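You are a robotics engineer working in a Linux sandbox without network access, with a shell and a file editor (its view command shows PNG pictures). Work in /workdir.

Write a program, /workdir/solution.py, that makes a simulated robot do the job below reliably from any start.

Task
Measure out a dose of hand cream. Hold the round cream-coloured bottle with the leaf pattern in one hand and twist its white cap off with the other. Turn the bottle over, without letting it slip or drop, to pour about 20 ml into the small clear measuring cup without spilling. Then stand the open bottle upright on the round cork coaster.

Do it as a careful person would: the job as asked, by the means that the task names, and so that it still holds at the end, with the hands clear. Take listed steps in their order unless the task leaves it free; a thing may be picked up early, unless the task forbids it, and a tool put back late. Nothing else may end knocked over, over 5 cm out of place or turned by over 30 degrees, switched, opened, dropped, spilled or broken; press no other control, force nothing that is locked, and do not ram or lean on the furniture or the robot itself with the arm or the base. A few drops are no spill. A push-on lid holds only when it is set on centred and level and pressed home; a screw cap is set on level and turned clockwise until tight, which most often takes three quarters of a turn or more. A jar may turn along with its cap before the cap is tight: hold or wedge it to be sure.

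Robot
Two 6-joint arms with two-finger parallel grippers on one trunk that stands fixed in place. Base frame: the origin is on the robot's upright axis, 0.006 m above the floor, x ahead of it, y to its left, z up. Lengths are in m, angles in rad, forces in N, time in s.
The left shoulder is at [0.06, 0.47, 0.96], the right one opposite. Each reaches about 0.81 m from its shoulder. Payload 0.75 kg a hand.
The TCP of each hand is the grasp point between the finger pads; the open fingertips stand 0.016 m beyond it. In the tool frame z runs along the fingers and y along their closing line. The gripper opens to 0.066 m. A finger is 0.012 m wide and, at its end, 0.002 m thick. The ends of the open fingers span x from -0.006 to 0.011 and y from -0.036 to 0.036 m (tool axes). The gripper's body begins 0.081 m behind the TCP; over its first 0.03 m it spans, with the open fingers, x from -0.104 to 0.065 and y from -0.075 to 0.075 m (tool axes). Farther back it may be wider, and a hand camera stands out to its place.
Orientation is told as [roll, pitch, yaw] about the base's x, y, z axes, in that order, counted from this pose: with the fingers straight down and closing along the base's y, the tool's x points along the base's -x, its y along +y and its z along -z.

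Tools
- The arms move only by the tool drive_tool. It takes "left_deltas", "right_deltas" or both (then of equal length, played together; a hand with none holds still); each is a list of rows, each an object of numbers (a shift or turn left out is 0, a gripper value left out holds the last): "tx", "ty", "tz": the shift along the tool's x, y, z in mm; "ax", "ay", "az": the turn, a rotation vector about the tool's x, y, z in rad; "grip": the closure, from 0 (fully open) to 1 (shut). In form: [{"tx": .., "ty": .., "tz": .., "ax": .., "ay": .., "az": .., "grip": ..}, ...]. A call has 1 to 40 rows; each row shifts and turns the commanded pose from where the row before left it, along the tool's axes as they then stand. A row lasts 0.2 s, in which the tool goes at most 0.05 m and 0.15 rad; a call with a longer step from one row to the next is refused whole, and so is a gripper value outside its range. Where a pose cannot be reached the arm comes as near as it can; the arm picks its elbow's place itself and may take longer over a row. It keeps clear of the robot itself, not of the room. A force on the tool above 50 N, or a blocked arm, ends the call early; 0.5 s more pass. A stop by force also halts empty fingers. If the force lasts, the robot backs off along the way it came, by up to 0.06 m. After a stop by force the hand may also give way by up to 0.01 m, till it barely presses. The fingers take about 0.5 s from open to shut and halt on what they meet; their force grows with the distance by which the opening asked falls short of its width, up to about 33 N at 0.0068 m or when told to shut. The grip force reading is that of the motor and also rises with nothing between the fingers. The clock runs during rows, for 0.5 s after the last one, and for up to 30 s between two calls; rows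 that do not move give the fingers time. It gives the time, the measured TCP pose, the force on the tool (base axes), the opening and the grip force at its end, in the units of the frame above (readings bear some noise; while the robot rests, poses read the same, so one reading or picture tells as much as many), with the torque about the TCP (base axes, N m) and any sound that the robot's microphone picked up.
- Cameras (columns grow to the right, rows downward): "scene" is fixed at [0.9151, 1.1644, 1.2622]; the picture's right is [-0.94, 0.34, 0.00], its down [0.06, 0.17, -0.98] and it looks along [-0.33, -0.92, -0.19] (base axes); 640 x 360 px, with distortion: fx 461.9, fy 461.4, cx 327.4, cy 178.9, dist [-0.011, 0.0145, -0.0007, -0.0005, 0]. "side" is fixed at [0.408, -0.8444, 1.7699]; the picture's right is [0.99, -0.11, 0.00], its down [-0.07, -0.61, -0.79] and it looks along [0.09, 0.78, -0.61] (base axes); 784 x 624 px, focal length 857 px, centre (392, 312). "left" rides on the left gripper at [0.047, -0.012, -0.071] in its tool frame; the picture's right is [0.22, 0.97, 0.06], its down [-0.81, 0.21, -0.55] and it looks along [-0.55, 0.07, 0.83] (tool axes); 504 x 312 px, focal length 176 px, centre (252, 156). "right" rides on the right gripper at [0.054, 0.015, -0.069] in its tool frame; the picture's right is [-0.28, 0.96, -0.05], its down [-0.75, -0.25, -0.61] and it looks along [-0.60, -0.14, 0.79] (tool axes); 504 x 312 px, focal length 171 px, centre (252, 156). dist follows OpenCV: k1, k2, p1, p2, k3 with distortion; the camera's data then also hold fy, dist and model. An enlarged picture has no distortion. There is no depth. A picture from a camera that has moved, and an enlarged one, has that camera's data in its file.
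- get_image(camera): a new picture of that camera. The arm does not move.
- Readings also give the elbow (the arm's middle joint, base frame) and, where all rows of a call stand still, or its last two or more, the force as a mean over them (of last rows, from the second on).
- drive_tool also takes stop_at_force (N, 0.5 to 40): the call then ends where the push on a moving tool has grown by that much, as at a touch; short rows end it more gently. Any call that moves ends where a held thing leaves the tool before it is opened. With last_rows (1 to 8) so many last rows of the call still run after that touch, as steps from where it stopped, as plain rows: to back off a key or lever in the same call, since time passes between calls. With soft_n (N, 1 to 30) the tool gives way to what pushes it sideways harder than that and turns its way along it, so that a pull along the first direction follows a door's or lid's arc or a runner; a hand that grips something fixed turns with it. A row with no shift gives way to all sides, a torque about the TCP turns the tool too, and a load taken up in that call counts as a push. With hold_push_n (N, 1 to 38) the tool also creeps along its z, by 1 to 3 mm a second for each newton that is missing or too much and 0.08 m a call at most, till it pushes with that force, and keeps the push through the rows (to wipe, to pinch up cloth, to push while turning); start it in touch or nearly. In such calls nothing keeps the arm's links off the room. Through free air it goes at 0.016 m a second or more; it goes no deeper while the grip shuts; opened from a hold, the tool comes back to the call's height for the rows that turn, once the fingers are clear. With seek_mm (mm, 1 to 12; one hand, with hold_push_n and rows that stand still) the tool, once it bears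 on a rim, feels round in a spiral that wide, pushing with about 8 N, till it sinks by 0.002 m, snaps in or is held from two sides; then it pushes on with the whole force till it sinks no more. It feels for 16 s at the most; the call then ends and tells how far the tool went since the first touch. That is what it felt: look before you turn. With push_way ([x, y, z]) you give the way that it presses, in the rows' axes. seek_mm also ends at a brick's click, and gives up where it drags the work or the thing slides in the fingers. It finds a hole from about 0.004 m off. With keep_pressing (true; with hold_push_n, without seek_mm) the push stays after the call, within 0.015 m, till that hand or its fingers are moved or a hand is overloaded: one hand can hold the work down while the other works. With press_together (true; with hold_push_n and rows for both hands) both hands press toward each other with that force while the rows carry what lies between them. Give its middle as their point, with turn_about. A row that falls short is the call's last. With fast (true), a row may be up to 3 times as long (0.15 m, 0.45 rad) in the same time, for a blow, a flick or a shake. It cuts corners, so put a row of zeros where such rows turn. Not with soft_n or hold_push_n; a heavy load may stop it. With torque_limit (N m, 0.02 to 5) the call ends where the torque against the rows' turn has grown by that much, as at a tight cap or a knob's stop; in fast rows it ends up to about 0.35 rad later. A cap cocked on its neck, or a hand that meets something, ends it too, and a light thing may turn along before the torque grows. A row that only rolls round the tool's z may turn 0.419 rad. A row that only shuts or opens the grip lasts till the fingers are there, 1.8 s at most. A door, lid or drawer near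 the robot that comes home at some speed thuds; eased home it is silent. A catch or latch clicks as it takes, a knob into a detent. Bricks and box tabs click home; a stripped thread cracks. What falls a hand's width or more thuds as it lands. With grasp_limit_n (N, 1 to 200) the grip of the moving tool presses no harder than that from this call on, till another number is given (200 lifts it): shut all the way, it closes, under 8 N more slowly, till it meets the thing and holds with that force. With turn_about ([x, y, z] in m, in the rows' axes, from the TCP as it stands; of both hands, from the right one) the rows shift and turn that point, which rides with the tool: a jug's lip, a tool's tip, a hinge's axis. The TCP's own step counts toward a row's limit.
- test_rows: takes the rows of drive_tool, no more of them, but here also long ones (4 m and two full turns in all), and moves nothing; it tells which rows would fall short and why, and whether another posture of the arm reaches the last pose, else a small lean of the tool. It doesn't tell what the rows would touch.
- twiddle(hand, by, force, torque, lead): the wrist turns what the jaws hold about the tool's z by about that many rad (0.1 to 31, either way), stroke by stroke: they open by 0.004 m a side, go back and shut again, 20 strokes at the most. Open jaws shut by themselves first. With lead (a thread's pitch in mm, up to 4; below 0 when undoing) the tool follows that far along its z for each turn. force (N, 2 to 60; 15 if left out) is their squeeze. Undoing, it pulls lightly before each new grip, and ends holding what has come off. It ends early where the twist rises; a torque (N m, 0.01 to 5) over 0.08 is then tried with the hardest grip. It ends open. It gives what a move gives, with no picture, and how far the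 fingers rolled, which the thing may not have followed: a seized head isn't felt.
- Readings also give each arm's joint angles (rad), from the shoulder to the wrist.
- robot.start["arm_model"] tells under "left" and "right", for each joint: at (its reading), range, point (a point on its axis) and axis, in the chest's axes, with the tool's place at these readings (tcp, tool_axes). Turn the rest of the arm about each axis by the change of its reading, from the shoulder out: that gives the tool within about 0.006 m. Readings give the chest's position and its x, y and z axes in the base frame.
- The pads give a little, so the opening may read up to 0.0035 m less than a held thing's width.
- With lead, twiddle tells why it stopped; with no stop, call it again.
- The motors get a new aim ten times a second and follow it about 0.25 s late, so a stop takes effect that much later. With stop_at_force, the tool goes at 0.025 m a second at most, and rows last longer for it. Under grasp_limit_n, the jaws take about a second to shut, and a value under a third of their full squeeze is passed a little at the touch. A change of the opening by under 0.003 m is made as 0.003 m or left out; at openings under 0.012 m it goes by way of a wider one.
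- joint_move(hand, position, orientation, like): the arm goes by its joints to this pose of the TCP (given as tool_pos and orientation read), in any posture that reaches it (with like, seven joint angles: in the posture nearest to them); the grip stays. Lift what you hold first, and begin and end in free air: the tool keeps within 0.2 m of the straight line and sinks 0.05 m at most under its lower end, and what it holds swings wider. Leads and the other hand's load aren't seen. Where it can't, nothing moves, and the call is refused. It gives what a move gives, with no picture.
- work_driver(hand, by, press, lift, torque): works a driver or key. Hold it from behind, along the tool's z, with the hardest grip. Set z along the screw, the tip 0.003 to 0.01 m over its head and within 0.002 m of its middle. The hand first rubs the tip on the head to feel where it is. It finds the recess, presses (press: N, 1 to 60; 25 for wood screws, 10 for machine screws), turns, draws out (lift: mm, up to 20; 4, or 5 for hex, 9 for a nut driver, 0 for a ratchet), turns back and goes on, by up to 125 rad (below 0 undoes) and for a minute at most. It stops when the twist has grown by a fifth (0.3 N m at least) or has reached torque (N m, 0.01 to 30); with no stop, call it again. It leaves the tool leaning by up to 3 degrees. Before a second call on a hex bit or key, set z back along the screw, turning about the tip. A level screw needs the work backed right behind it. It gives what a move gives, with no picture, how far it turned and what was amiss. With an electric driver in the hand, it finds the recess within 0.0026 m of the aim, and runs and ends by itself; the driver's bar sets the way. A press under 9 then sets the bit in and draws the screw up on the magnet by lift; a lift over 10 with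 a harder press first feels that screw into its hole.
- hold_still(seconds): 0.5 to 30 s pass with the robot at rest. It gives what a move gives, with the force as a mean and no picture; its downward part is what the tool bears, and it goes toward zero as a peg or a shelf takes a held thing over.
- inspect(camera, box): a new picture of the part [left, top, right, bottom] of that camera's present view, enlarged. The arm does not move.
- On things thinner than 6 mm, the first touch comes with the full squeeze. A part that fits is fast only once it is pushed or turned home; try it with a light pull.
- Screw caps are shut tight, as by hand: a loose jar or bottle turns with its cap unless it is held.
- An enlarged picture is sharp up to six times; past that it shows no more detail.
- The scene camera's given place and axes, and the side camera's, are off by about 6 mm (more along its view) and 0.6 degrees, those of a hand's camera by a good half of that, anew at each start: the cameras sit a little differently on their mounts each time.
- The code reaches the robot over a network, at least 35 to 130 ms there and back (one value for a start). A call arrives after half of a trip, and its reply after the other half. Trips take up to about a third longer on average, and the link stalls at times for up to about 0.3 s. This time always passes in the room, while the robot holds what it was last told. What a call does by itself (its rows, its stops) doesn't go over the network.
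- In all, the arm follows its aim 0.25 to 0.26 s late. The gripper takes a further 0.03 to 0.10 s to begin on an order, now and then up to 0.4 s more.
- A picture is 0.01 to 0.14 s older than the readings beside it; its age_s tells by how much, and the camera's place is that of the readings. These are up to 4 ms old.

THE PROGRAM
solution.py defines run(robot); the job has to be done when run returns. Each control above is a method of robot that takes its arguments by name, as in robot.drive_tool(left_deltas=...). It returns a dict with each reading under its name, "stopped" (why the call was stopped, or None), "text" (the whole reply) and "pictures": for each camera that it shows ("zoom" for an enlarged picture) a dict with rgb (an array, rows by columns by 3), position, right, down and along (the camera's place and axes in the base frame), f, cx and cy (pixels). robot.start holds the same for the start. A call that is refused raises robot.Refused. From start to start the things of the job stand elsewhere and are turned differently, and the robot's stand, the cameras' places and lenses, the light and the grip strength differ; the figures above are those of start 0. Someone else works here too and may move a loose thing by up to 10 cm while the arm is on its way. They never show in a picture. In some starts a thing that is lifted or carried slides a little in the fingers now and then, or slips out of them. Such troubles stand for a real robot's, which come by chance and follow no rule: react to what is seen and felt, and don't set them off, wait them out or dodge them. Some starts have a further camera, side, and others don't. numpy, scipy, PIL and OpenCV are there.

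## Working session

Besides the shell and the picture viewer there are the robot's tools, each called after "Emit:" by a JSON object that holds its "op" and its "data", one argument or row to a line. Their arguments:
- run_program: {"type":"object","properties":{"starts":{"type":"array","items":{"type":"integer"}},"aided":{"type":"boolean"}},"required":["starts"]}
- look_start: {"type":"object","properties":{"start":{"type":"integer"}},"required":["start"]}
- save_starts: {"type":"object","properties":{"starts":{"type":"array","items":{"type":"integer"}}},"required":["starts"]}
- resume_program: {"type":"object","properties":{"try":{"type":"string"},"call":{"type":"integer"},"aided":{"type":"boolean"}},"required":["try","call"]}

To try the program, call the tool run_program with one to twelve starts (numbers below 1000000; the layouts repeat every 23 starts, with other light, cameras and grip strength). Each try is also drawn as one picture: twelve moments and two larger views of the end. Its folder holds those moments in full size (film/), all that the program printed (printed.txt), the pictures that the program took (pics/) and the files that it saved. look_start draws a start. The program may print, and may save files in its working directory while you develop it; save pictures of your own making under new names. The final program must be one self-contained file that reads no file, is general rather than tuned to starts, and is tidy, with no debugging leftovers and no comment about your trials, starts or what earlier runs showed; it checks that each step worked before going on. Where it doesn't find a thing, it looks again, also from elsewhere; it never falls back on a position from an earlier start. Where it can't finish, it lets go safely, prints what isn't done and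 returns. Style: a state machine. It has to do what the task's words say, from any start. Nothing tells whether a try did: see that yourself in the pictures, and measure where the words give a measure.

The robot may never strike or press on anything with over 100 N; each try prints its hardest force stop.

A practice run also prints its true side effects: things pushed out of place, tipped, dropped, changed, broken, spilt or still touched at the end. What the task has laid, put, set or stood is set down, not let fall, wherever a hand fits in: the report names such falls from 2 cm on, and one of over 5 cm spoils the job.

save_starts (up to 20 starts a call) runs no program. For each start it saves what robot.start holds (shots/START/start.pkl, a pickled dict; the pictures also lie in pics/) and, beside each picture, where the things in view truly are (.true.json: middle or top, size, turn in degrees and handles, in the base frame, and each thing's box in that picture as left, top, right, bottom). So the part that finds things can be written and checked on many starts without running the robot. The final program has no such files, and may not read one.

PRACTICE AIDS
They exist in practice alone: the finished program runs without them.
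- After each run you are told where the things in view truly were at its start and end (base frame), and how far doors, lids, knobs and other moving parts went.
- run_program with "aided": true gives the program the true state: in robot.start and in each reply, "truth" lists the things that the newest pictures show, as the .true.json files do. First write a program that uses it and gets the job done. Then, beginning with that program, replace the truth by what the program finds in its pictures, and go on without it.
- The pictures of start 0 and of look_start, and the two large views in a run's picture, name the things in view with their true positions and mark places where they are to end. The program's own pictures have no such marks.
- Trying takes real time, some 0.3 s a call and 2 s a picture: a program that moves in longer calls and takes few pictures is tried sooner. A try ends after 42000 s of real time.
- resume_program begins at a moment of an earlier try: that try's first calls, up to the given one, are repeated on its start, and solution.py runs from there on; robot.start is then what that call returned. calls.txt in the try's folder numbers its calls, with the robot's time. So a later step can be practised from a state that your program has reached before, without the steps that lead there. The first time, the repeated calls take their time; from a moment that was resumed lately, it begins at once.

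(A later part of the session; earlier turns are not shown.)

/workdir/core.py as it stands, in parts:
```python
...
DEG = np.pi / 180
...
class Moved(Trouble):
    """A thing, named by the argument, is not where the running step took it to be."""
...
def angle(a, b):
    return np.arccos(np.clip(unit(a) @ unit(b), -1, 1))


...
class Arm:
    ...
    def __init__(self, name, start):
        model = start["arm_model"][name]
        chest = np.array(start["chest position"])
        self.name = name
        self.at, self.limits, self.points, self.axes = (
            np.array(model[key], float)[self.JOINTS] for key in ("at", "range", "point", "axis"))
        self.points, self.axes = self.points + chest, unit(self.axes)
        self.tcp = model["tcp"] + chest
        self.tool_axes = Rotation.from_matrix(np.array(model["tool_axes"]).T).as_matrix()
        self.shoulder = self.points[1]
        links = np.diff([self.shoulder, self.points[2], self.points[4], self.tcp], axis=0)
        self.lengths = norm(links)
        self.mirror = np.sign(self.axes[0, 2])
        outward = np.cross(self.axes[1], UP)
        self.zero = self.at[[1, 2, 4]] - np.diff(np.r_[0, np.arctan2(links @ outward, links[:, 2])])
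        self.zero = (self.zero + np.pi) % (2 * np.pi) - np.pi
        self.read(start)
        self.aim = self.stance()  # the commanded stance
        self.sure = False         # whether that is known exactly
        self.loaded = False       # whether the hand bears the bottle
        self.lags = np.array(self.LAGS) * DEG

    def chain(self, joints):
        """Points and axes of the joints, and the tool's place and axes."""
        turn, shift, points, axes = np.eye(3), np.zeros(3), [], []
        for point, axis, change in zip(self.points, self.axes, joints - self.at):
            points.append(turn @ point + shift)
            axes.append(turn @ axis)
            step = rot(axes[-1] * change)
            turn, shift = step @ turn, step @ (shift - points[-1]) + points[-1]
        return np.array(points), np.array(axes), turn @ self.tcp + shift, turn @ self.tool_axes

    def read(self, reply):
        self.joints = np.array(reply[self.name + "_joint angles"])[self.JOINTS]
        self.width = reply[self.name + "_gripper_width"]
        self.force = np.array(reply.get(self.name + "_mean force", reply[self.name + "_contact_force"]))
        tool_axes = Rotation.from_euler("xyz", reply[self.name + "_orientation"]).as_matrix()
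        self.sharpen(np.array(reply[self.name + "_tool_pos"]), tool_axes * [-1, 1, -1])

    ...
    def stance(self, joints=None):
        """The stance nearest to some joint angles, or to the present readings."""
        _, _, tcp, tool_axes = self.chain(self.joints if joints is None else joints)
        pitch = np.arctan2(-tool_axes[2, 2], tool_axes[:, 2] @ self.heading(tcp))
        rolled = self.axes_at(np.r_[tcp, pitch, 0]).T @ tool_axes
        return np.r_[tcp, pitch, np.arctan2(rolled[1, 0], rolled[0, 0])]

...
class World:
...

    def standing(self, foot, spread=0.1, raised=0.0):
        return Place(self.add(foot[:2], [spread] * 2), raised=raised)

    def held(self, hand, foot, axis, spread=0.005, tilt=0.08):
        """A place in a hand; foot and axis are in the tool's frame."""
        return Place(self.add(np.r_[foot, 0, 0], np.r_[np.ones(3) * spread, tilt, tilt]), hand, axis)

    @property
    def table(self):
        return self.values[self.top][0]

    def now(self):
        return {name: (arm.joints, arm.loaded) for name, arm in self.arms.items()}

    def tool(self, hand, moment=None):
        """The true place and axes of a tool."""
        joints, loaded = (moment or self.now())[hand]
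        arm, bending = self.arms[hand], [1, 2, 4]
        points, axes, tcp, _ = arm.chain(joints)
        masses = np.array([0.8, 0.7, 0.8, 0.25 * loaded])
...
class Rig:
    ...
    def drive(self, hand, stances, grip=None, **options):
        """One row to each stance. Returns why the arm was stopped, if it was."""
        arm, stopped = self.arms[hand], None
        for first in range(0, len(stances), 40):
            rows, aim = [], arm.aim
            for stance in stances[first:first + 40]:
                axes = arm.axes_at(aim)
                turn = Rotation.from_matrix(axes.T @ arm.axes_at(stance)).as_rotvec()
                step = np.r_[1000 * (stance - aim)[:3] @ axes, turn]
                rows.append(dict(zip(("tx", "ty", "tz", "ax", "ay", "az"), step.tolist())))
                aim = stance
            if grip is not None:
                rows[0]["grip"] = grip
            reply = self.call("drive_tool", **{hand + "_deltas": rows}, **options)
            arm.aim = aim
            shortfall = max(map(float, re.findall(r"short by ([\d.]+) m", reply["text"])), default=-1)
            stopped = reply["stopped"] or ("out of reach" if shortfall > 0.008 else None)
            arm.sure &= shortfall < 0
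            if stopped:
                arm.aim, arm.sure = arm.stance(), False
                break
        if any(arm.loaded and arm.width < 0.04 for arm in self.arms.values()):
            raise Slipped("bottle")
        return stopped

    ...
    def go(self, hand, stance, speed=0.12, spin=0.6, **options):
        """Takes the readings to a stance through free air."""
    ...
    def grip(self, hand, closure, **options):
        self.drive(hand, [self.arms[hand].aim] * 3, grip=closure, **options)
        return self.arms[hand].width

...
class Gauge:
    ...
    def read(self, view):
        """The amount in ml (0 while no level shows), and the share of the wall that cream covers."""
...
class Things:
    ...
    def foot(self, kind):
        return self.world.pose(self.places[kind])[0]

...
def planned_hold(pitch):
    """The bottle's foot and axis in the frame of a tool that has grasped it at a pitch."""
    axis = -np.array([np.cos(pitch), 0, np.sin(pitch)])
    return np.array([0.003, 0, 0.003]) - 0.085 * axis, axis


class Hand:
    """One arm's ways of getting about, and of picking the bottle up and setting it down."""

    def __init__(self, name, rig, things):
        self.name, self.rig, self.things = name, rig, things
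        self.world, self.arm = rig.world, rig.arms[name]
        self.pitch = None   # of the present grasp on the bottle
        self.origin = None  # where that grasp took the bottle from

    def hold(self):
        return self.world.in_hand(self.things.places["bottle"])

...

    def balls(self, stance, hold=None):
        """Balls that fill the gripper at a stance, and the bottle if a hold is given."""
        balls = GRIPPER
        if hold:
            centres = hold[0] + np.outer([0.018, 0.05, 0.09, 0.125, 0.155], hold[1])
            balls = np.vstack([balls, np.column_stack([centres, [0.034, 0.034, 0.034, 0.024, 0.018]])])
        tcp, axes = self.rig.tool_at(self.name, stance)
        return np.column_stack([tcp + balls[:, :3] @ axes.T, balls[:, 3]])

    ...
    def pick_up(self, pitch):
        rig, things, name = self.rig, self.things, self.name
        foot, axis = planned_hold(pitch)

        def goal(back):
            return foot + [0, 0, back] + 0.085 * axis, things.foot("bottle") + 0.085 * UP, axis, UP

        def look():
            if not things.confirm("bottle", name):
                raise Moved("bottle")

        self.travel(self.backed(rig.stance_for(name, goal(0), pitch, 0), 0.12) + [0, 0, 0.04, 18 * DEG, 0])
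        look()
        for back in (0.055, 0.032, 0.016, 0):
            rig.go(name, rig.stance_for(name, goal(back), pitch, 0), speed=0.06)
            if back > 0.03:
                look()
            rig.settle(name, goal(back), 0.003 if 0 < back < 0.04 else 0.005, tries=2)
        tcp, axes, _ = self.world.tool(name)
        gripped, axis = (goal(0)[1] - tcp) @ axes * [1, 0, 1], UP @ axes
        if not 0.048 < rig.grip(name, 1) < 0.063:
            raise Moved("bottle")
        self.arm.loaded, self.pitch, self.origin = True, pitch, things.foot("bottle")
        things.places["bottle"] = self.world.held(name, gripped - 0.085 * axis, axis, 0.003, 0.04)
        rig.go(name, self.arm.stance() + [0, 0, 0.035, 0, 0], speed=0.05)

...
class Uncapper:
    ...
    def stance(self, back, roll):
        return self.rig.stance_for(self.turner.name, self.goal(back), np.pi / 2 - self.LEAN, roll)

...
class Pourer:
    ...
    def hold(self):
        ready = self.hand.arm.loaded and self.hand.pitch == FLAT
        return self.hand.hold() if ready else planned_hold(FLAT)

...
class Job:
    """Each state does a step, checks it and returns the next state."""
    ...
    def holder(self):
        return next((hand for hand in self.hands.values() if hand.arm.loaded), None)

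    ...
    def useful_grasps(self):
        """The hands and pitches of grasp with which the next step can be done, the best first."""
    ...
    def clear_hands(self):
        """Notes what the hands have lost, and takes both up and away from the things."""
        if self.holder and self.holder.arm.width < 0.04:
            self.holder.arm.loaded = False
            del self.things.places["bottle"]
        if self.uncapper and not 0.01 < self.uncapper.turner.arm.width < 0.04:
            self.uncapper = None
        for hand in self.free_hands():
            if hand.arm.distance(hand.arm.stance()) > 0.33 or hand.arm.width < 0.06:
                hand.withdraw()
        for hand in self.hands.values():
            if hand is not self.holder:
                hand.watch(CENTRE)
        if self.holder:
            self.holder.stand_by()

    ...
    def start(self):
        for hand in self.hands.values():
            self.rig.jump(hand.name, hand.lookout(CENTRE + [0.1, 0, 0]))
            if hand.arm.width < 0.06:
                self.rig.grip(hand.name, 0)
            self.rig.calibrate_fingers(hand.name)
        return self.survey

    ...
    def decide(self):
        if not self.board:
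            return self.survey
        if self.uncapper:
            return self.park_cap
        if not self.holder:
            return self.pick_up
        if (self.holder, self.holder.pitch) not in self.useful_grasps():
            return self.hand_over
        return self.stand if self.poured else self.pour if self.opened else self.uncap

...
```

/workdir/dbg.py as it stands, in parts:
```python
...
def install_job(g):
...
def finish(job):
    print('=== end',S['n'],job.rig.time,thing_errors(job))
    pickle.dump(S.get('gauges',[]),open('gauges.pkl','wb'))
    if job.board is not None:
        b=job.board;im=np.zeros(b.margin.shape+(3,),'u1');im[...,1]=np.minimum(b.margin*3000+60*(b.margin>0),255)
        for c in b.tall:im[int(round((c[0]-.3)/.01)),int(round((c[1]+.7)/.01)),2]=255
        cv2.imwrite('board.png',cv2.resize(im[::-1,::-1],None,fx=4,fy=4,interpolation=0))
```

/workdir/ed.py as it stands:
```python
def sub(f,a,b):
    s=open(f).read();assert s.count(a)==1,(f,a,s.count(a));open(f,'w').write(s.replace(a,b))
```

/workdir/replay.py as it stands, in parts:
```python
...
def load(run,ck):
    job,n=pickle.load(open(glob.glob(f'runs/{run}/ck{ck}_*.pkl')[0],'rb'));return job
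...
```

```bash
cd /workdir && cat > /tmp/e.py <<'EOF'
from ed import sub
sub('src/b_arm.py','''        self.lags = np.array(self.LAGS) * DEG

''','''        self.girth = 0.0          # the opening under which that has slipped
        self.lags = np.array(self.LAGS) * DEG

''')
sub('src/b_arm.py','''    def chain(self, joints):''','''    @property
    def slipped(self):
        return self.loaded and self.width < self.girth

    def chain(self, joints):''')
sub('src/e_rig.py','arm.loaded and arm.width < 0.04 for','arm.slipped for')
sub('src/h_hands.py','''    """One arm's ways of getting about, and of picking the bottle up and setting it down."""
''','''    """One arm's ways of getting about, and of picking the bottle up and setting it down."""
    BODY_GIRTH, NECK_GIRTH = 0.048, 0.015  # the least openings on these parts of the bottle
''')
sub('src/h_hands.py','''    def balls(self, stance, hold=None):''','''    def holds_well(self):
        """Whether the bottle still sits in the fingers much as it was grasped."""
        (foot, axis), (planned_foot, planned_axis) = self.hold(), planned_hold(self.pitch)
        return abs(foot @ axis - planned_foot @ planned_axis) < 0.022 and angle(axis, planned_axis) < 15 * DEG

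    def note_slip(self):
        """Judges by the opening whether the bottle hangs by its shoulder or neck, or is borne no more."""
        height, axis = np.interp(self.arm.width, [0.022, 0.052], [0.142, 0.112]), self.hold()[1]
        self.things.places["bottle"] = self.world.held(self.name, -height * axis, axis, 0.01, 0.1)
        self.arm.girth = self.NECK_GIRTH
        if self.arm.slipped or self.things.foot("bottle")[2] < self.world.table + 0.008:
            self.arm.loaded = False
            del self.things.places["bottle"]

    def balls(self, stance, hold=None):''')
sub('src/h_hands.py','''        if not 0.048 < rig.grip(name, 1) < 0.063:
            raise Moved("bottle")
        self.arm.loaded, self.pitch, self.origin = True, pitch, things.foot("bottle")
''','''        if not self.BODY_GIRTH + 0.001 < rig.grip(name, 1) < 0.063:
            raise Moved("bottle")
        self.arm.loaded, self.arm.girth = True, self.BODY_GIRTH
        self.pitch, self.origin = pitch, things.foot("bottle")
''')
sub('src/k_job.py','''        if self.holder and self.holder.arm.width < 0.04:
            self.holder.arm.loaded = False
            del self.things.places["bottle"]
''','''        if self.holder and self.holder.arm.slipped:
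            self.holder.note_slip()
''')
sub('src/k_job.py','''        if (self.holder, self.holder.pitch) not in self.useful_grasps():''','''        if not self.holder.holds_well() or (self.holder, self.holder.pitch) not in self.useful_grasps():''')
EOF
python3 -c "exec(open('/tmp/e.py').read())"; cat src/[a-k]_*.py > core.py;  for a in "0" "1 g"; do python3 fake.py $a 2>&1 | grep "TROU\|UNRE\|Error" | head -3; done
cat > dev_inj.py <<'EOF'
import sys; sys.path.insert(0,'/workdir')
import core,dbg,os,json
from core import *
dbg.install_job(vars(core))
START=int(os.getcwd().split('start')[-1])
INJ=json.load(open('/workdir/inj.json')).get(str(START),{})
def shift(T,key,kind):
    if key in INJ:
        d=np.r_[INJ.pop(key),0]/1000;T.places[kind]=T.world.standing(T.foot(kind)+d,.0015);print('inject:',key,d)
def before(cls,name,key,kind):
    fn=getattr(cls,name)
    def w(self,*a,**k):shift(self.things,key,kind);return fn(self,*a,**k)
    w.__name__=name;setattr(cls,name,w)
before(Job,'pick_up','bottle','bottle');before(Job,'pour','cup','cup');before(Job,'stand','coaster','coaster');before(Pourer,'line_up','cup2','cup')
pick=Hand.pick_up
def pick2(self,pitch):
    pick(self,pitch);rig,n,a=self.rig,self.name,self.arm;g=a.girth
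    if 'drop' in INJ:
        INJ.pop('drop');print('inject: drop');rig.grip(n,0);rig.grip(n,1)
    if 'slide' in INJ:
        dz,dp=INJ.pop('slide');print('inject: slide');a.girth=0
        rig.go(n,a.stance()-[0,0,.037,0,0],speed=.04);rig.grip(n,0);a.loaded=False;rig.go(n,a.stance()+[0,0,dz/1000,dp*DEG,0],speed=.04);rig.grip(n,1);a.loaded=True
        a.girth=g;rig.go(n,a.stance()+[0,0,.04,0,0],speed=.04)
Hand.pick_up=pick2
def run(robot):
    if 'noside' in INJ:robot.start['pictures'].pop('side',None)
    job=Job(robot)
    try: job.run()
    finally: dbg.finish(job);print(' '*3000)
EOF
cat > inj.json <<'EOF'
{"314":{"bottle":[-40,60],"cup":[-50,-60],"coaster":[-60,50]},"315":{"noside":1,"drop":1},"316":{"noside":1,"bottle":[70,10],"cup":[20,25],"coaster":[-15,15]},
"317":{"slide":[55,0]},"318":{"bottle":[5,22],"cup2":[10,30],"coaster":[25,-25]},"319":{"noside":1,"cup2":[-14,0]},"320":{"noside":1,"slide":[14,8]},"321":{"noside":1,"slide":[-10,-8]}}
EOF
cp dev_inj.py solution.py; n=0; for d in shots/*; do ls $d/pics/*side.png >/dev/null 2>&1 || echo -n "$d "; done
```

```text
(no output)
```

Emit:
{"op": "run_program", "data": {
  "starts": [314,315,316,317,318,319,320,321],
  "aided": true
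}}

```text
start 314: the program ran to its end; ended at 217 s after 231 calls; force stops 0; side effects: none; picture: runs/032_start314/film.png
truly, at the start (base frame, m): hand cream bottle middle [0.48, -0.175, 0.955], turned -162.0 degrees; measuring cup middle [0.649, -0.356, 0.899], turned -24.0 degrees; cork coaster middle [0.604, 0.063, 0.873], turned -104.0 degrees; lid middle [0.48, -0.175, 1.034], turned -162.0 degrees; lantern switch middle [0.554, 0.567, 0.906], turned to -7.0 degrees (shut -7.0, open 7.0); rechargeable lantern middle [0.601, 0.552, 0.986], turned -108.0 degrees
truly, at the end (base frame, m): hand cream bottle middle [0.608, 0.063, 0.96], turned -152.0 degrees; measuring cup middle [0.649, -0.356, 0.899], turned -24.0 degrees; cork coaster middle [0.604, 0.063, 0.873], turned -104.0 degrees; lid middle [0.48, 0.157, 0.879], turned 34.0 degrees
truly, parts that move: lantern switch turns from -7 (shut) to 7 (open) degrees: -7 at the start, -7 to -7 on the way, -7 at the end; second sideboard drawer slides from 0 (shut) to 288 (open) mm: 0 at the start, 0 to 0 on the way, 0 at the end; third sideboard drawer slides from 0 (shut) to 288 (open) mm: 0 at the start, 0 to 0 on the way, 0 at the end; first sideboard drawer slides from 0 (shut) to 288 (open) mm: 0 at the start, 0 to 0 on the way, 0 at the end; radio volume knob turns from 0 (shut) to 270 (open) degrees: 0 at the start, 0 to 0 on the way, 0 at the end; radio tuning knob turns from 0 (shut) to 270 (open) degrees: 0 at the start, 0 to 0 on the way, 0 at the end

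start 315: the program ran to its end; ended at 210 s after 206 calls; force stops 0; side effects: none; picture: runs/032_start315/film.png
truly, at the start (base frame, m): hand cream bottle middle [0.623, -0.407, 0.963], turned 111.0 degrees; measuring cup middle [0.711, -0.357, 0.906], turned -1.0 degrees; cork coaster middle [0.581, -0.192, 0.881], turned 110.0 degrees; rechargeable lantern middle [0.449, 0.304, 0.994], turned -37.0 degrees; lantern switch middle [0.42, 0.264, 0.914], turned to -7.0 degrees (shut -7.0, open 7.0); lid middle [0.623, -0.407, 1.042], turned 111.0 degrees
truly, at the end (base frame, m): hand cream bottle middle [0.583, -0.188, 0.967], turned 134.0 degrees; measuring cup middle [0.711, -0.357, 0.906], turned -1.0 degrees; cork coaster middle [0.581, -0.192, 0.881], turned 110.0 degrees; rechargeable lantern middle [0.449, 0.304, 0.994], turned -37.0 degrees; lantern switch middle [0.42, 0.264, 0.914], turned to -7.0 degrees (shut -7.0, open 7.0); lid middle [0.432, 0.099, 0.887], turned -32.0 degrees
truly, parts that move: lantern switch turns from -7 (shut) to 7 (open) degrees: -7 at the start, -7 to -7 on the way, -7 at the end; third sideboard drawer slides from 0 (shut) to 288 (open) mm: 0 at the start, 0 to 0 on the way, 0 at the end; second sideboard drawer slides from 0 (shut) to 288 (open) mm: 0 at the start, 0 to 0 on the way, 0 at the end; first sideboard drawer slides from 0 (shut) to 288 (open) mm: 0 at the start, 0 to 0 on the way, 0 at the end

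start 316: the program ran to its end; ended at 213 s after 236 calls; force stops 0; side effects: none; picture: runs/032_start316/film.png
truly, at the start (base frame, m): hand cream bottle middle [0.602, -0.06, 0.965], turned 95.0 degrees; measuring cup middle [0.485, -0.261, 0.909], turned -2.0 degrees; cork coaster middle [0.703, 0.121, 0.884], turned -83.0 degrees; lid middle [0.602, -0.06, 1.045], turned 95.0 degrees
truly, at the end (base frame, m): hand cream bottle middle [0.704, 0.121, 0.97], turned 121.0 degrees; measuring cup middle [0.485, -0.261, 0.909], turned -2.0 degrees; cork coaster middle [0.703, 0.121, 0.884], turned -83.0 degrees; lid middle [0.476, 0.161, 0.889], turned -70.0 degrees
truly, parts that move: second sideboard drawer slides from 0 (shut) to 288 (open) mm: 0 at the start, 0 to 0 on the way, 0 at the end; third sideboard drawer slides from 0 (shut) to 288 (open) mm: 0 at the start, 0 to 0 on the way, 0 at the end; first sideboard drawer slides from 0 (shut) to 288 (open) mm: 0 at the start, 0 to 0 on the way, 0 at the end; radio volume knob turns from 0 (shut) to 270 (open) degrees: 0 at the start, 0 to 0 on the way, 0 at the end; radio tuning knob turns from 0 (shut) to 270 (open) degrees: 0 at the start, 0 to 0 on the way, 0 at the end

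start 317: the program ran to its end; ended at 218 s after 223 calls; force stops 0; side effects: none; picture: runs/032_start317/film.png
truly, at the start (base frame, m): hand cream bottle middle [0.5, 0.299, 0.973], turned 134.0 degrees; measuring cup middle [0.722, 0.143, 0.916], turned 85.0 degrees; cork coaster middle [0.681, 0.333, 0.891], turned -63.0 degrees; lid middle [0.5, 0.299, 1.052], turned 134.0 degrees; table lamp switch middle [0.571, -0.445, 0.981], slid to -0.0 (shut 0.0, open 0.002); table lamp middle [0.65, -0.418, 1.099], turned -72.0 degrees
truly, at the end (base frame, m): hand cream bottle middle [0.684, 0.335, 0.978], turned 141.0 degrees; measuring cup middle [0.722, 0.143, 0.916], turned 85.0 degrees; cork coaster middle [0.683, 0.335, 0.891], turned -63.0 degrees; lid middle [0.467, -0.155, 0.897], turned -107.0 degrees; table lamp switch middle [0.571, -0.445, 0.981], slid to -0.0 (shut 0.0, open 0.002)
truly, parts that move: table lamp switch slides from 0 (shut) to 2 (open) mm: -0 at the start, -0 to -0 on the way, -0 at the end; ceiling fan dial turns from 0 (shut) to 120 (open) degrees: -0 at the start, -0 to -0 on the way, -0 at the end; second sideboard drawer slides from 0 (shut) to 288 (open) mm: 0 at the start, 0 to 0 on the way, 0 at the end; third sideboard drawer slides from 0 (shut) to 288 (open) mm: 0 at the start, 0 to 0 on the way, 0 at the end; radio volume knob turns from 0 (shut) to 270 (open) degrees: 0 at the start, 0 to 0 on the way, 0 at the end; radio tuning knob turns from 0 (shut) to 270 (open) degrees: 0 at the start, 0 to 0 on the way, 0 at the end

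start 318: the program ran to its end; ended at 183 s after 209 calls; force stops 0; side effects: none; picture: runs/032_start318/film.png
truly, at the start (base frame, m): hand cream bottle middle [0.414, -0.102, 0.956], turned -154.0 degrees; measuring cup middle [0.548, -0.217, 0.9], turned 120.0 degrees; cork coaster middle [0.68, -0.053, 0.874], turned -170.0 degrees; lid middle [0.414, -0.102, 1.035], turned -154.0 degrees
truly, at the end (base frame, m): hand cream bottle middle [0.68, -0.053, 0.961], turned -166.0 degrees; measuring cup middle [0.548, -0.217, 0.9], turned 120.0 degrees; cork coaster middle [0.68, -0.053, 0.874], turned -170.0 degrees; lid middle [0.437, 0.154, 0.88], turned 32.0 degrees
truly, parts that move: second sideboard drawer slides from 0 (shut) to 288 (open) mm: 0 at the start, 0 to 0 on the way, 0 at the end; third sideboard drawer slides from 0 (shut) to 288 (open) mm: 0 at the start, 0 to 0 on the way, 0 at the end; first sideboard drawer slides from 0 (shut) to 288 (open) mm: 0 at the start, 0 to 0 on the way, 0 at the end

start 319: the program ran to its end; ended at 221 s after 220 calls; force stops 0; side effects: none; picture: runs/032_start319/film.png
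truly, at the start (base frame, m): hand cream bottle middle [0.672, -0.086, 0.971], turned -173.0 degrees; measuring cup middle [0.592, -0.113, 0.915], turned -158.0 degrees; cork coaster middle [0.518, 0.101, 0.889], turned 41.0 degrees; lid middle [0.672, -0.086, 1.05], turned -173.0 degrees
truly, at the end (base frame, m): hand cream bottle middle [0.519, 0.104, 0.976], turned -154.0 degrees; measuring cup middle [0.592, -0.113, 0.915], turned -158.0 degrees; cork coaster middle [0.519, 0.103, 0.889], turned 42.0 degrees; lid middle [0.44, 0.182, 0.895], turned 26.0 degrees
truly, parts that move: second sideboard drawer slides from 0 (shut) to 288 (open) mm: 0 at the start, 0 to 0 on the way, 0 at the end; third sideboard drawer slides from 0 (shut) to 288 (open) mm: 0 at the start, 0 to 0 on the way, 0 at the end; first sideboard drawer slides from 0 (shut) to 288 (open) mm: 0 at the start, 0 to 0 on the way, 0 at the end; lantern switch turns from -7 (shut) to 7 (open) degrees: -7 at the start, -7 to -7 on the way, -7 at the end

start 320: the program ran to its end; ended at 204 s after 210 calls; force stops 0; side effects: none; picture: runs/032_start320/film.png
truly, at the start (base frame, m): hand cream bottle middle [0.567, 0.003, 0.962], turned -165.0 degrees; measuring cup middle [0.723, -0.168, 0.906], turned -67.0 degrees; cork coaster middle [0.715, 0.163, 0.881], turned 154.0 degrees; lid middle [0.567, 0.003, 1.042], turned -165.0 degrees
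truly, at the end (base frame, m): hand cream bottle middle [0.716, 0.162, 0.967], turned -147.0 degrees; measuring cup middle [0.723, -0.168, 0.906], turned -67.0 degrees; cork coaster middle [0.716, 0.162, 0.881], turned 154.0 degrees; rechargeable lantern middle [0.433, 0.626, 0.993], turned -137.0 degrees; lid middle [0.435, 0.164, 0.886], turned 25.0 degrees
truly, parts that move: second sideboard drawer slides from 0 (shut) to 288 (open) mm: 0 at the start, 0 to 0 on the way, 0 at the end; third sideboard drawer slides from 0 (shut) to 288 (open) mm: 0 at the start, 0 to 0 on the way, 0 at the end; first sideboard drawer slides from 0 (shut) to 288 (open) mm: 0 at the start, 0 to 0 on the way, 0 at the end; radio volume knob turns from 0 (shut) to 270 (open) degrees: 0 at the start, 0 to 0 on the way, 0 at the end; radio tuning knob turns from 0 (shut) to 270 (open) degrees: 0 at the start, 0 to 0 on the way, 0 at the end

start 321: the program ran to its end; ended at 172 s after 180 calls; force stops 0; side effects: none; picture: runs/032_start321/film.png
truly, at the start (base frame, m): hand cream bottle middle [0.531, -0.057, 0.954], turned 22.0 degrees; measuring cup middle [0.661, -0.096, 0.898], turned 87.0 degrees; cork coaster middle [0.558, 0.061, 0.872], turned 86.0 degrees; lid middle [0.531, -0.057, 1.033], turned 22.0 degrees
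truly, at the end (base frame, m): hand cream bottle middle [0.558, 0.065, 0.959], turned 29.0 degrees; measuring cup middle [0.661, -0.096, 0.898], turned 87.0 degrees; cork coaster middle [0.559, 0.063, 0.872], turned 86.0 degrees; rechargeable lantern middle [0.474, 0.461, 0.985], turned -140.0 degrees; lid middle [0.463, 0.135, 0.878], turned -121.0 degrees
truly, parts that move: second sideboard drawer slides from 0 (shut) to 288 (open) mm: 0 at the start, 0 to 0 on the way, 0 at the end; third sideboard drawer slides from 0 (shut) to 288 (open) mm: 0 at the start, 0 to 0 on the way, 0 at the end; first sideboard drawer slides from 0 (shut) to 288 (open) mm: 0 at the start, 0 to 0 on the way, 0 at the end
```

```bash
cd /workdir && cat > ev.sh <<'EOF'
for d in runs/$1_start*; do echo -n "${d#runs/$1_start}: "; grep -v "^ \|^=== \|^$" $d/printed.txt | sed 's/The cup holds //' | cut -c1-90 | tr '\n' ';'; echo; done
EOF
bash ev.sh 032
```

```text
314: inject: bottle [-0.04  0.06  0.  ];pick_up: Moved('bottle');inject: cup [-0.05 -0.06  0.  ];pour: Moved('cup');20.0 ml.;inject: coaster [-0.06  0.05  0.  ];stand: Moved('coaster');
315: inject: drop;pick_up: Slipped('bottle');21.4 ml.;
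316: inject: bottle [0.07 0.01 0.  ];pick_up: Moved('bottle');inject: cup [0.02  0.025 0.   ];21.9 ml.;inject: coaster [-0.015  0.015  0.   ];
317: inject: slide;pick_up: Slipped('bottle');20.1 ml.;
318: inject: bottle [0.005 0.022 0.   ];inject: cup2 [0.01 0.03 0.  ];pour: Moved('cup');20.7 ml.;inject: coaster [ 0.025 -0.025  0.   ];
319: inject: cup2 [-0.014  0.     0.   ];pour: Moved('cup');20.2 ml.;
320: inject: slide;21.1 ml.;
321: inject: slide;20.2 ml.;
```

```bash
cd /workdir && cat src/[a-k]_*.py > core.py && wc -l core.py && awk 'length>110' core.py | wc -l && python -m pyflakes core.py 2>&1 | head; sed -n 1,420p core.py
```

```text
1730 core.py
0
python3.13: No module named pyflakes
"""Measures out a dose of hand cream.

One hand holds the bottle while the other twists the cap off and puts it down. The bottle is then
rolled over above the cup, the rising level is watched with the hand's camera, and the open bottle
is stood on the coaster. The things are found by their outlines, and each sighting also refines a
model of the arms' and cameras' errors. The state machine is the class Job at the end.
"""
import re
from functools import cached_property

import cv2
import numpy as np
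from scipy import ndimage, stats
from scipy.spatial.transform import Rotation

UP = np.array([0.0, 0.0, 1.0])
DEG = np.pi / 180
HANDS = ("left", "right")
OTHER = {"left": "right", "right": "left"}
SIDE = {"left": 1, "right": -1}


class Trouble(Exception):
    """A step did not work."""


class Moved(Trouble):
    """A thing, named by the argument, is not where the running step took it to be."""


class Slipped(Trouble):
    """A thing, named by the argument, has left the fingers."""


# ---------------------------------------------------------------------------- geometry

def norm(v):
    return np.linalg.norm(v, axis=-1)


def unit(v):
    return v / (np.linalg.norm(v, axis=-1, keepdims=True) + 1e-12)


def rot(v):
    return cv2.Rodrigues(np.asarray(v, float))[0]


def skew(v):
    return np.array([[0, -v[2], v[1]], [v[2], 0, -v[0]], [-v[1], v[0], 0]])


def angle(a, b):
    return np.arccos(np.clip(unit(a) @ unit(b), -1, 1))


def across(axis):
    """Two unit vectors at right angles to the axis and to each other."""
    first = unit(skew(axis) @ np.eye(3)[np.argmin(np.abs(axis))])
    return np.array([first, skew(axis) @ first])


class Shape:
    """A solid of revolution, given as (radius, height) pairs in mm from its foot up."""

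    def __init__(self, kind, profile_mm, step=0.003):
        self.kind, self.step = kind, step
        self.profile = np.array(profile_mm, float) / 1000
        self.radius, self.height = self.profile[:, 0].max(), self.profile[-1, 1]

    def outline(self, eye, foot, axis):
        """Points and outward normals of the silhouette as seen from the eye."""
        rise = (eye - foot) @ axis
        toward = eye - foot - rise * axis
        away, toward = norm(toward) + 1e-9, unit(toward)
        closed = np.vstack([[0, 0], self.profile, [0, self.height]])
        out_r, out_h = (unit(np.diff(closed, axis=0))[:, ::-1] * [1, -1]).T
        cos = (out_r * closed[:-1, 0] + out_h * (closed[:-1, 1] - rise)) / (out_r * away + 1e-12)
        grazing = np.arccos(np.clip(cos, -1, 1))
        path = np.column_stack([np.repeat(self.profile, 2, 0), np.repeat(grazing, 2)[1:-1]])
        legs = np.diff(path, axis=0)
        length = np.hypot(norm(legs[:, :2]), legs[:, 2] * path[:-1, 0])
        length[1::2] *= np.abs(cos[1:-1]) < 1
        run = np.r_[0, np.cumsum(length)]
        count = max(4, int(run[-1] / self.step))
        at = (np.arange(count) + 0.5) / count * run[-1]
        leg = np.searchsorted(run, at) - 1
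        half = path[leg] + legs[leg] * ((at - run[leg]) / length[leg])[:, None]
        r, h, turn = np.vstack([half, half[::-1] * [1, 1, -1]]).T
        spoke = np.outer(np.cos(turn), toward) + np.outer(np.sin(turn), skew(axis) @ toward)
        points = foot + spoke * r[:, None] + np.outer(h, axis)
        rays = unit(points - eye)
        normals = unit(np.cross(spoke @ skew(axis), rays))
        core = foot + np.outer(np.clip(h, 0.002, self.height - 0.002), axis)
        normals *= np.sign(np.sum(normals * (points - core), 1))[:, None]
        depths = 0.008 * np.sinh(np.linspace(-3.7, 3.7, 41))
        beside = (points + 0.0007 * normals)[:, None] + rays[:, None] * depths[:, None]
        free = ~self.contains(beside, foot, axis).any(1)
        return points[free], normals[free]

    def contains(self, points, foot, axis, margin=0.0):
        h = (points - foot) @ axis
        r = norm(points - foot - h[..., None] * axis)
        return r < np.interp(h, self.profile[:, 1], self.profile[:, 0] + margin, left=0, right=0)


class Fingertip:
    """The three edges that outline an open finger's end in its hand's camera."""
    kind, radius, height = "finger", 0.012, 0.0
    EDGES_MM = (((12.8, 8.8, -1.8), (9.0, 1.2, 16.5), (1, 0, 0)),
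                ((9.0, 0.1, 16.5), (-1.0, 0.0, 16.5), (0, -1, 1)),
                ((-1.0, 0.0, 16.5), (-7.1, 1.7, -0.8), (-1, -1, 0)))

    def __init__(self, side, tool_axes):
        self.to_base = tool_axes * [1, side, 1]

    def outline(self, eye, foot, axis):
        points, normals = [], []
        for start, end, outward in np.array(self.EDGES_MM) @ self.to_base.T / 1000:
            edge = foot + np.linspace(start, end, 18)[2:-2]
            normal = unit(np.cross(end - start, edge - eye))
            points.append(edge)
            normals.append(normal * np.sign(normal @ outward)[:, None])
        return np.vstack(points), np.vstack(normals)


class Rim:
    """The circle round the top of a clear shape that is widest there."""

    def __init__(self, shape):
        self.kind, self.radius, self.height = shape.kind, shape.radius, shape.height

    def outline(self, eye, foot, axis):
        turns = np.arange(0, 360, 4) * DEG
        spokes = np.column_stack([np.cos(turns), np.sin(turns)]) @ across(axis)
        points = foot + self.height * axis + self.radius * spokes
        return points, unit(np.cross(spokes @ skew(axis), points - eye))


class PartlyHidden:
    """A shape's outline less what a bottle at a pose hides, unless that is most of it."""

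    def __init__(self, shape, bottle, pose):
        self.shape, self.bottle, self.pose = shape, bottle, pose
        self.kind, self.radius, self.height = shape.kind, shape.radius, shape.height

    def outline(self, eye, foot, axis):
        points, normals = self.shape.outline(eye, foot, axis)
        sight = np.linspace(points, points + (eye - points) * min(1, 0.35 / norm(eye - foot)), 60)
        free = ~self.bottle.contains(sight, *self.pose, margin=0.002).any(0)
        kept = free | (free.mean() < 0.45)
        return points[kept], normals[kept]


BODY_MM = [(27.4, 0), (29.6, 1.3), (30, 3.5), (30, 32.7), (30.3, 33.7), (30.3, 100), (29.2, 107),
           (27.2, 112), (13.1, 135.7), (12, 139.4), (12, 149.5), (15, 149.8)]
CAPPED = Shape("bottle", BODY_MM + [(15, 168.8), (14.5, 170.1)])
OPENED = Shape("bottle", BODY_MM + [(15, 151.5), (12, 152), (12, 167)])
CAP = Shape("bottle", [(15, 0), (15, 14.7), (14.5, 16)], 0.0015)
CUP = Shape("cup", [(16.9, 0), (18.2, 1.6), (24.05, 54.6)], 0.002)
COASTER = Shape("coaster", [(46.1, 0), (46.2, 3.3), (45.7, 4.8)])

# Bounds on log(red / green), log(green / blue) and log(green / the wood's green).
COLOURS = {"bottle": ((-0.2, -0.1, 0.5), (0.17, 0.38, 2.5)),
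           "cup": ((-0.12, -0.2, 0.3), (0.3, 0.27, 1.7)),
           "coaster": ((0.04, 0.22, 0.12), (0.42, 0.75, 1.1))}


def grid(xs, ys, z):
    return np.stack(np.broadcast_arrays(xs[:, None], ys[None], z), -1)


# ---------------------------------------------------------------------------- arms

class Arm:
    """An arm as its motors read it.

    A stance is (x, y, z, pitch, roll): the fingers point away from the shoulder, in the arm's
    upright plane, pitched down from level and rolled about themselves. Round things need no more,
    and the wrist may pass through straight without flipping.
    """
    JOINTS = [0, 1, 3, 4, 5, 6]
    # Reading less command of each joint in degrees: empty and loaded, after turning forth and back.
    LAGS = (((-0.1, 0.2, 0.1, 0, -0.1, -0.3), (0.2, 1.3, 0.7, 0, 0.3, 0.3)),
            ((-0.1, 0.6, 0.3, 0, 0.1, -0.6), (0.2, 2.6, 1.1, 0, 0.5, 0.3)))

    def __init__(self, name, start):
        model = start["arm_model"][name]
        chest = np.array(start["chest position"])
        self.name = name
        self.at, self.limits, self.points, self.axes = (
            np.array(model[key], float)[self.JOINTS] for key in ("at", "range", "point", "axis"))
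        self.points, self.axes = self.points + chest, unit(self.axes)
        self.tcp = model["tcp"] + chest
        self.tool_axes = Rotation.from_matrix(np.array(model["tool_axes"]).T).as_matrix()
        self.shoulder = self.points[1]
        links = np.diff([self.shoulder, self.points[2], self.points[4], self.tcp], axis=0)
        self.lengths = norm(links)
        self.mirror = np.sign(self.axes[0, 2])
        outward = np.cross(self.axes[1], UP)
        self.zero = self.at[[1, 2, 4]] - np.diff(np.r_[0, np.arctan2(links @ outward, links[:, 2])])
        self.zero = (self.zero + np.pi) % (2 * np.pi) - np.pi
        self.read(start)
        self.aim = self.stance()  # the commanded stance
        self.sure = False         # whether that is known exactly
        self.loaded = False       # whether the hand bears the bottle
        self.girth = 0.0          # the opening under which that has slipped
        self.lags = np.array(self.LAGS) * DEG

    @property
    def slipped(self):
        return self.loaded and self.width < self.girth

    def chain(self, joints):
        """Points and axes of the joints, and the tool's place and axes."""
        turn, shift, points, axes = np.eye(3), np.zeros(3), [], []
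        for point, axis, change in zip(self.points, self.axes, joints - self.at):
            points.append(turn @ point + shift)
            axes.append(turn @ axis)
            step = rot(axes[-1] * change)
            turn, shift = step @ turn, step @ (shift - points[-1]) + points[-1]
        return np.array(points), np.array(axes), turn @ self.tcp + shift, turn @ self.tool_axes

    def read(self, reply):
        self.joints = np.array(reply[self.name + "_joint angles"])[self.JOINTS]
        self.width = reply[self.name + "_gripper_width"]
        self.force = np.array(reply.get(self.name + "_mean force", reply[self.name + "_contact_force"]))
        tool_axes = Rotation.from_euler("xyz", reply[self.name + "_orientation"]).as_matrix()
        self.sharpen(np.array(reply[self.name + "_tool_pos"]), tool_axes * [-1, 1, -1])

    def sharpen(self, position, tool_axes):
        """Refines the coarsely rounded joint angles by the tool's pose."""
        points, axes, tcp, now = self.chain(self.joints)
        slope = np.vstack([np.cross(axes, tcp - points).T * 10, axes.T * 2, np.eye(6) * 0.3])
        miss = np.r_[(position - tcp) * 10, Rotation.from_matrix(tool_axes @ now.T).as_rotvec() * 2]
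        self.joints = self.joints + np.linalg.lstsq(slope, np.r_[miss, np.zeros(6)], rcond=None)[0]

    def heading(self, point):
        """The level direction from the shoulder to a point."""
        return unit(np.r_[point[:2] - self.shoulder[:2], 0])

    def distance(self, point):
        return norm(point[:2] - self.shoulder[:2])

    def axes_at(self, stance):
        ahead = self.heading(stance)
        z, y = ahead * np.cos(stance[3]) - UP * np.sin(stance[3]), skew(UP) @ ahead
        return np.column_stack([skew(y) @ z, y, z]) @ rot([0, 0, stance[4]])

    def stance(self, joints=None):
        """The stance nearest to some joint angles, or to the present readings."""
        _, _, tcp, tool_axes = self.chain(self.joints if joints is None else joints)
        pitch = np.arctan2(-tool_axes[2, 2], tool_axes[:, 2] @ self.heading(tcp))
        rolled = self.axes_at(np.r_[tcp, pitch, 0]).T @ tool_axes
        return np.r_[tcp, pitch, np.arctan2(rolled[1, 0], rolled[0, 0])]

    def joints_at(self, stance):
        upper, fore, hand = self.lengths
        out = self.distance(stance) - hand * np.cos(stance[3])
        up = stance[2] - self.shoulder[2] + hand * np.sin(stance[3])
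        cos = (out ** 2 + up ** 2 - upper ** 2 - fore ** 2) / (2 * upper * fore)
        bend = np.arccos(np.clip(cos, -1, 1))
        lean = np.arctan2(out, up) - np.arctan2(fore * np.sin(bend), upper + fore * np.cos(bend))
        shoulder, elbow, wrist = self.zero + [lean, bend, np.pi / 2 + stance[3] - lean - bend]
        ahead = self.heading(stance)
        swing = np.arctan2(ahead[1], ahead[0])
        return np.array([swing * self.mirror, shoulder, elbow, 0, wrist, stance[4] * self.mirror])

    def reaches(self, stance, slack=0.04):
        joints = self.joints_at(stance)
        inside = (joints > self.limits[:, 0] + slack) & (joints < self.limits[:, 1] - slack)
        return inside.all() and joints[2] - self.zero[1] > 0.12 + 2 * slack

    def aim_for(self, stance):
        """The command under which sag and friction leave the readings at a stance."""
        wanted, now = self.joints_at(stance), self.joints_at(self.stance())
        forth, back = self.lags[int(self.loaded)]
        lag = np.clip(now - self.joints_at(self.aim), forth - 0.5 * DEG, back + DEG)
        lag = np.where(wanted - now > 0.1 * DEG, np.minimum(lag, forth), lag)
        lag = np.where(wanted - now < -0.1 * DEG, np.maximum(lag, back), lag)
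        return self.stance(wanted - lag)

    def note_lags(self, before):
        """Learns the lags of the joints that have turned freely since an earlier stance."""
        now = self.joints_at(self.stance())
        turned, lag = now - self.joints_at(before), now - self.joints_at(self.aim)
        lags, usual = self.lags[int(self.loaded)], np.array(self.LAGS[int(self.loaded)]) * DEG
        telling = np.array([turned > 0.3 * DEG, turned < -0.3 * DEG])
        telling &= np.abs(lag - usual) < 0.3 * DEG + 0.8 * np.ptp(usual, axis=0)
        lags += 0.6 * telling * (lag - lags)


# ---------------------------------------------------------------------------- pictures

def picture_pose(picture):
    axes = np.column_stack([picture["right"], picture["down"], picture["along"]])
    return np.array(picture["position"], float), Rotation.from_matrix(axes).as_matrix()


class Lens:
    """A pinhole camera at a place."""

    def __init__(self, picture, eye, axes):
        self.eye, self.axes, self.f = eye, axes, float(picture["f"])
        self.centre = np.array([picture["cx"], picture["cy"]], float) - 0.5
        self.size = np.array(picture["rgb"].shape[1::-1])

    def project(self, points):
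        local = (points - self.eye) @ self.axes
        return local[..., :2] / np.maximum(local[..., 2:], 1e-3) * self.f + self.centre

    def inside(self, pixels, margin=3):
        return ((pixels >= margin) & (pixels <= self.size - 1 - margin)).all(-1)

    def apart(self, point, other):
        """The distance between two points across the line of sight."""
        return norm(np.cross(other - point, unit(point - self.eye)))

    def pixels_per_metre(self, point):
        return self.f / max((point - self.eye) @ self.axes[:, 2], 0.04)

    def contour(self, shape, foot, axis):
        """The silhouette's points, their pixels and their normals in the picture."""
        points, normals = shape.outline(self.eye, foot, axis)
        return points, self.project(points), unit((normals @ self.axes)[:, :2])


class Match:
    """A shape's outline laid on a picture."""

    def __init__(self, view, shape, foot, axis, share=0.0, seen=0.0, evidence=None):
        self.view, self.shape, self.foot, self.axis = view, shape, foot, axis
        self.share = share        # part of the outline in view that lies on edges
        self.seen = seen          # part of the whole outline that does
        self.evidence = evidence  # what the edges say about shift, turn and size

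    def holds(self, seen, share=0.6):
        """Whether enough of the outline was found, round something of the right hue."""
        if self.seen < seen or self.share < share:
            return False
        pixels = self.view.contour(self.shape, self.foot, self.axis)[1]
        pixels = 0.7 * pixels + 0.3 * self.view.project(self.foot + self.axis * self.shape.height / 2)
        hues = self.view.sample(self.view.tints, pixels)[self.view.inside(pixels), :2]
        low, high = np.array(COLOURS[self.shape.kind])[:, :2]
        return np.sum(((hues > low - 0.05) & (hues < high + 0.08)).all(1)) > 0.4 * len(hues)


class View(Lens):
    """A picture, with the means to find outlines in it."""

    def __init__(self, picture, eye, axes, camera=None, moment=None):
        super().__init__(picture, eye, axes)
        self.camera, self.moment = camera, moment
        self.rgb = np.ascontiguousarray(picture["rgb"])
        if "dist" in picture:
            ideal = np.array([[self.f, 0, self.centre[0]], [0, self.f, self.centre[1]], [0, 0, 1]])
            real = ideal.copy()
            real[1, 1] = picture["fy"]
            self.rgb = cv2.undistort(self.rgb, real, np.array(picture["dist"], float), None, ideal)
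        lab = cv2.cvtColor(self.rgb.astype("f4") / 255, cv2.COLOR_RGB2Lab)
        self.lab = cv2.GaussianBlur(lab, (0, 0), 0.8) * np.float32([1, 1.5, 1.5])

    @staticmethod
    def sample(image, pixels):
        grid = np.asarray(pixels, "f4").reshape(-1, pixels.shape[-2], 2)
        values = cv2.remap(image, grid, None, cv2.INTER_LINEAR, borderMode=cv2.BORDER_REPLICATE)
        return values.reshape(pixels.shape[:-1] + image.shape[2:])

    @cached_property
    def tints(self):
        """log(red / green), log(green / blue) and log(green) at each pixel."""
        red, green, blue = cv2.split(np.log(cv2.GaussianBlur(self.rgb.astype("f4"), (0, 0), 1) + 4))
        return np.dstack([red - green, green - blue, green])

    @cached_property
    def wood(self):
        """The tints of the sideboard, which is the commonest reddish thing."""
        reddish = self.tints[self.tints[..., 0] > 0.22]
        return np.median(reddish if len(reddish) else self.tints[0], axis=0)

    def coloured_like(self, shape, pixels):
        low, high = COLOURS[shape.kind]
        tints = self.sample(self.tints, pixels) - self.wood * [0, 0, 1]
        return ((tints > low) & (tints < high)).all(-1) & self.inside(pixels)

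    def wooden(self, pixels):
        off = self.sample(self.tints, pixels) - self.wood
        alike = (off > [-0.5 * self.wood[0], -0.6, -0.8]) & (off < [0.4, 0.35, 0.7])
        return alike.all(-1) & self.inside(pixels)

    def edges(self, pixels, normals, spread):
        """How far along each normal the likeliest edge lies, and a weight for it."""
        steps = np.arange(-int(2 * spread) - 3, int(2 * spread) + 4.0)
        lines = pixels[:, None] + steps[:, None] * normals[:, None]
        sideways = (normals[:, ::-1] * [1, -1])[:, None]
        colour = np.mean([self.sample(self.lab, lines + s * sideways) for s in (-1.5, 0, 1.5)], 0)
        change = norm(colour[:, 2:] - colour[:, :-2])
        before, here, after, steps = change[:, :-2], change[:, 1:-1], change[:, 2:], steps[2:-2]
        peak = (here >= after) & (here > before) & (here > 2)
        merit = peak * here / (here + 8) * np.exp(-0.5 * (steps / spread) ** 2)
        best = np.arange(len(pixels)), merit.argmax(1)
        bend = np.minimum((before - 2 * here + after)[best], -1e-6)
        offset = steps[best[1]] + peak[best] * 0.5 * (before - after)[best] / bend
        return offset, (peak * here / (here + 4))[best]

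    def grain(self, shrink=1.0, blur=0.9):
        """Edge direction at each pixel as (cos, sin) of twice its angle, faded where edges are weak."""
        small = cv2.resize(self.lab, None, fx=shrink, fy=shrink, interpolation=cv2.INTER_AREA)
        small = cv2.GaussianBlur(small, (0, 0), blur)
        dx, dy = cv2.Sobel(small, -1, 1, 0) / 4, cv2.Sobel(small, -1, 0, 1) / 4
        xx, yy, xy = (dx * dx).sum(-1), (dy * dy).sum(-1), (dx * dy).sum(-1)
        return np.dstack([xx - yy, 2 * xy]) / (xx + yy + 16)[..., None]

    def hunt(self, shape, level):
        """Places all over the sideboard that have a shape's colour and outline, the best first."""
        shrink = min(1.0, 380 / self.pixels_per_metre(np.array([0.6, 0, level])))
        grain, found = self.grain(shrink), []
        steps = grid(np.arange(-0.03, 0.03, 0.004), np.arange(-0.03, 0.03, 0.004), 0).reshape(-1, 1, 3)
        core = UP * shape.height * 0.45
        for foot in grid(np.arange(0.33, 0.9, 0.06), np.arange(-0.75, 0.8, 0.06), level).reshape(-1, 3):
```

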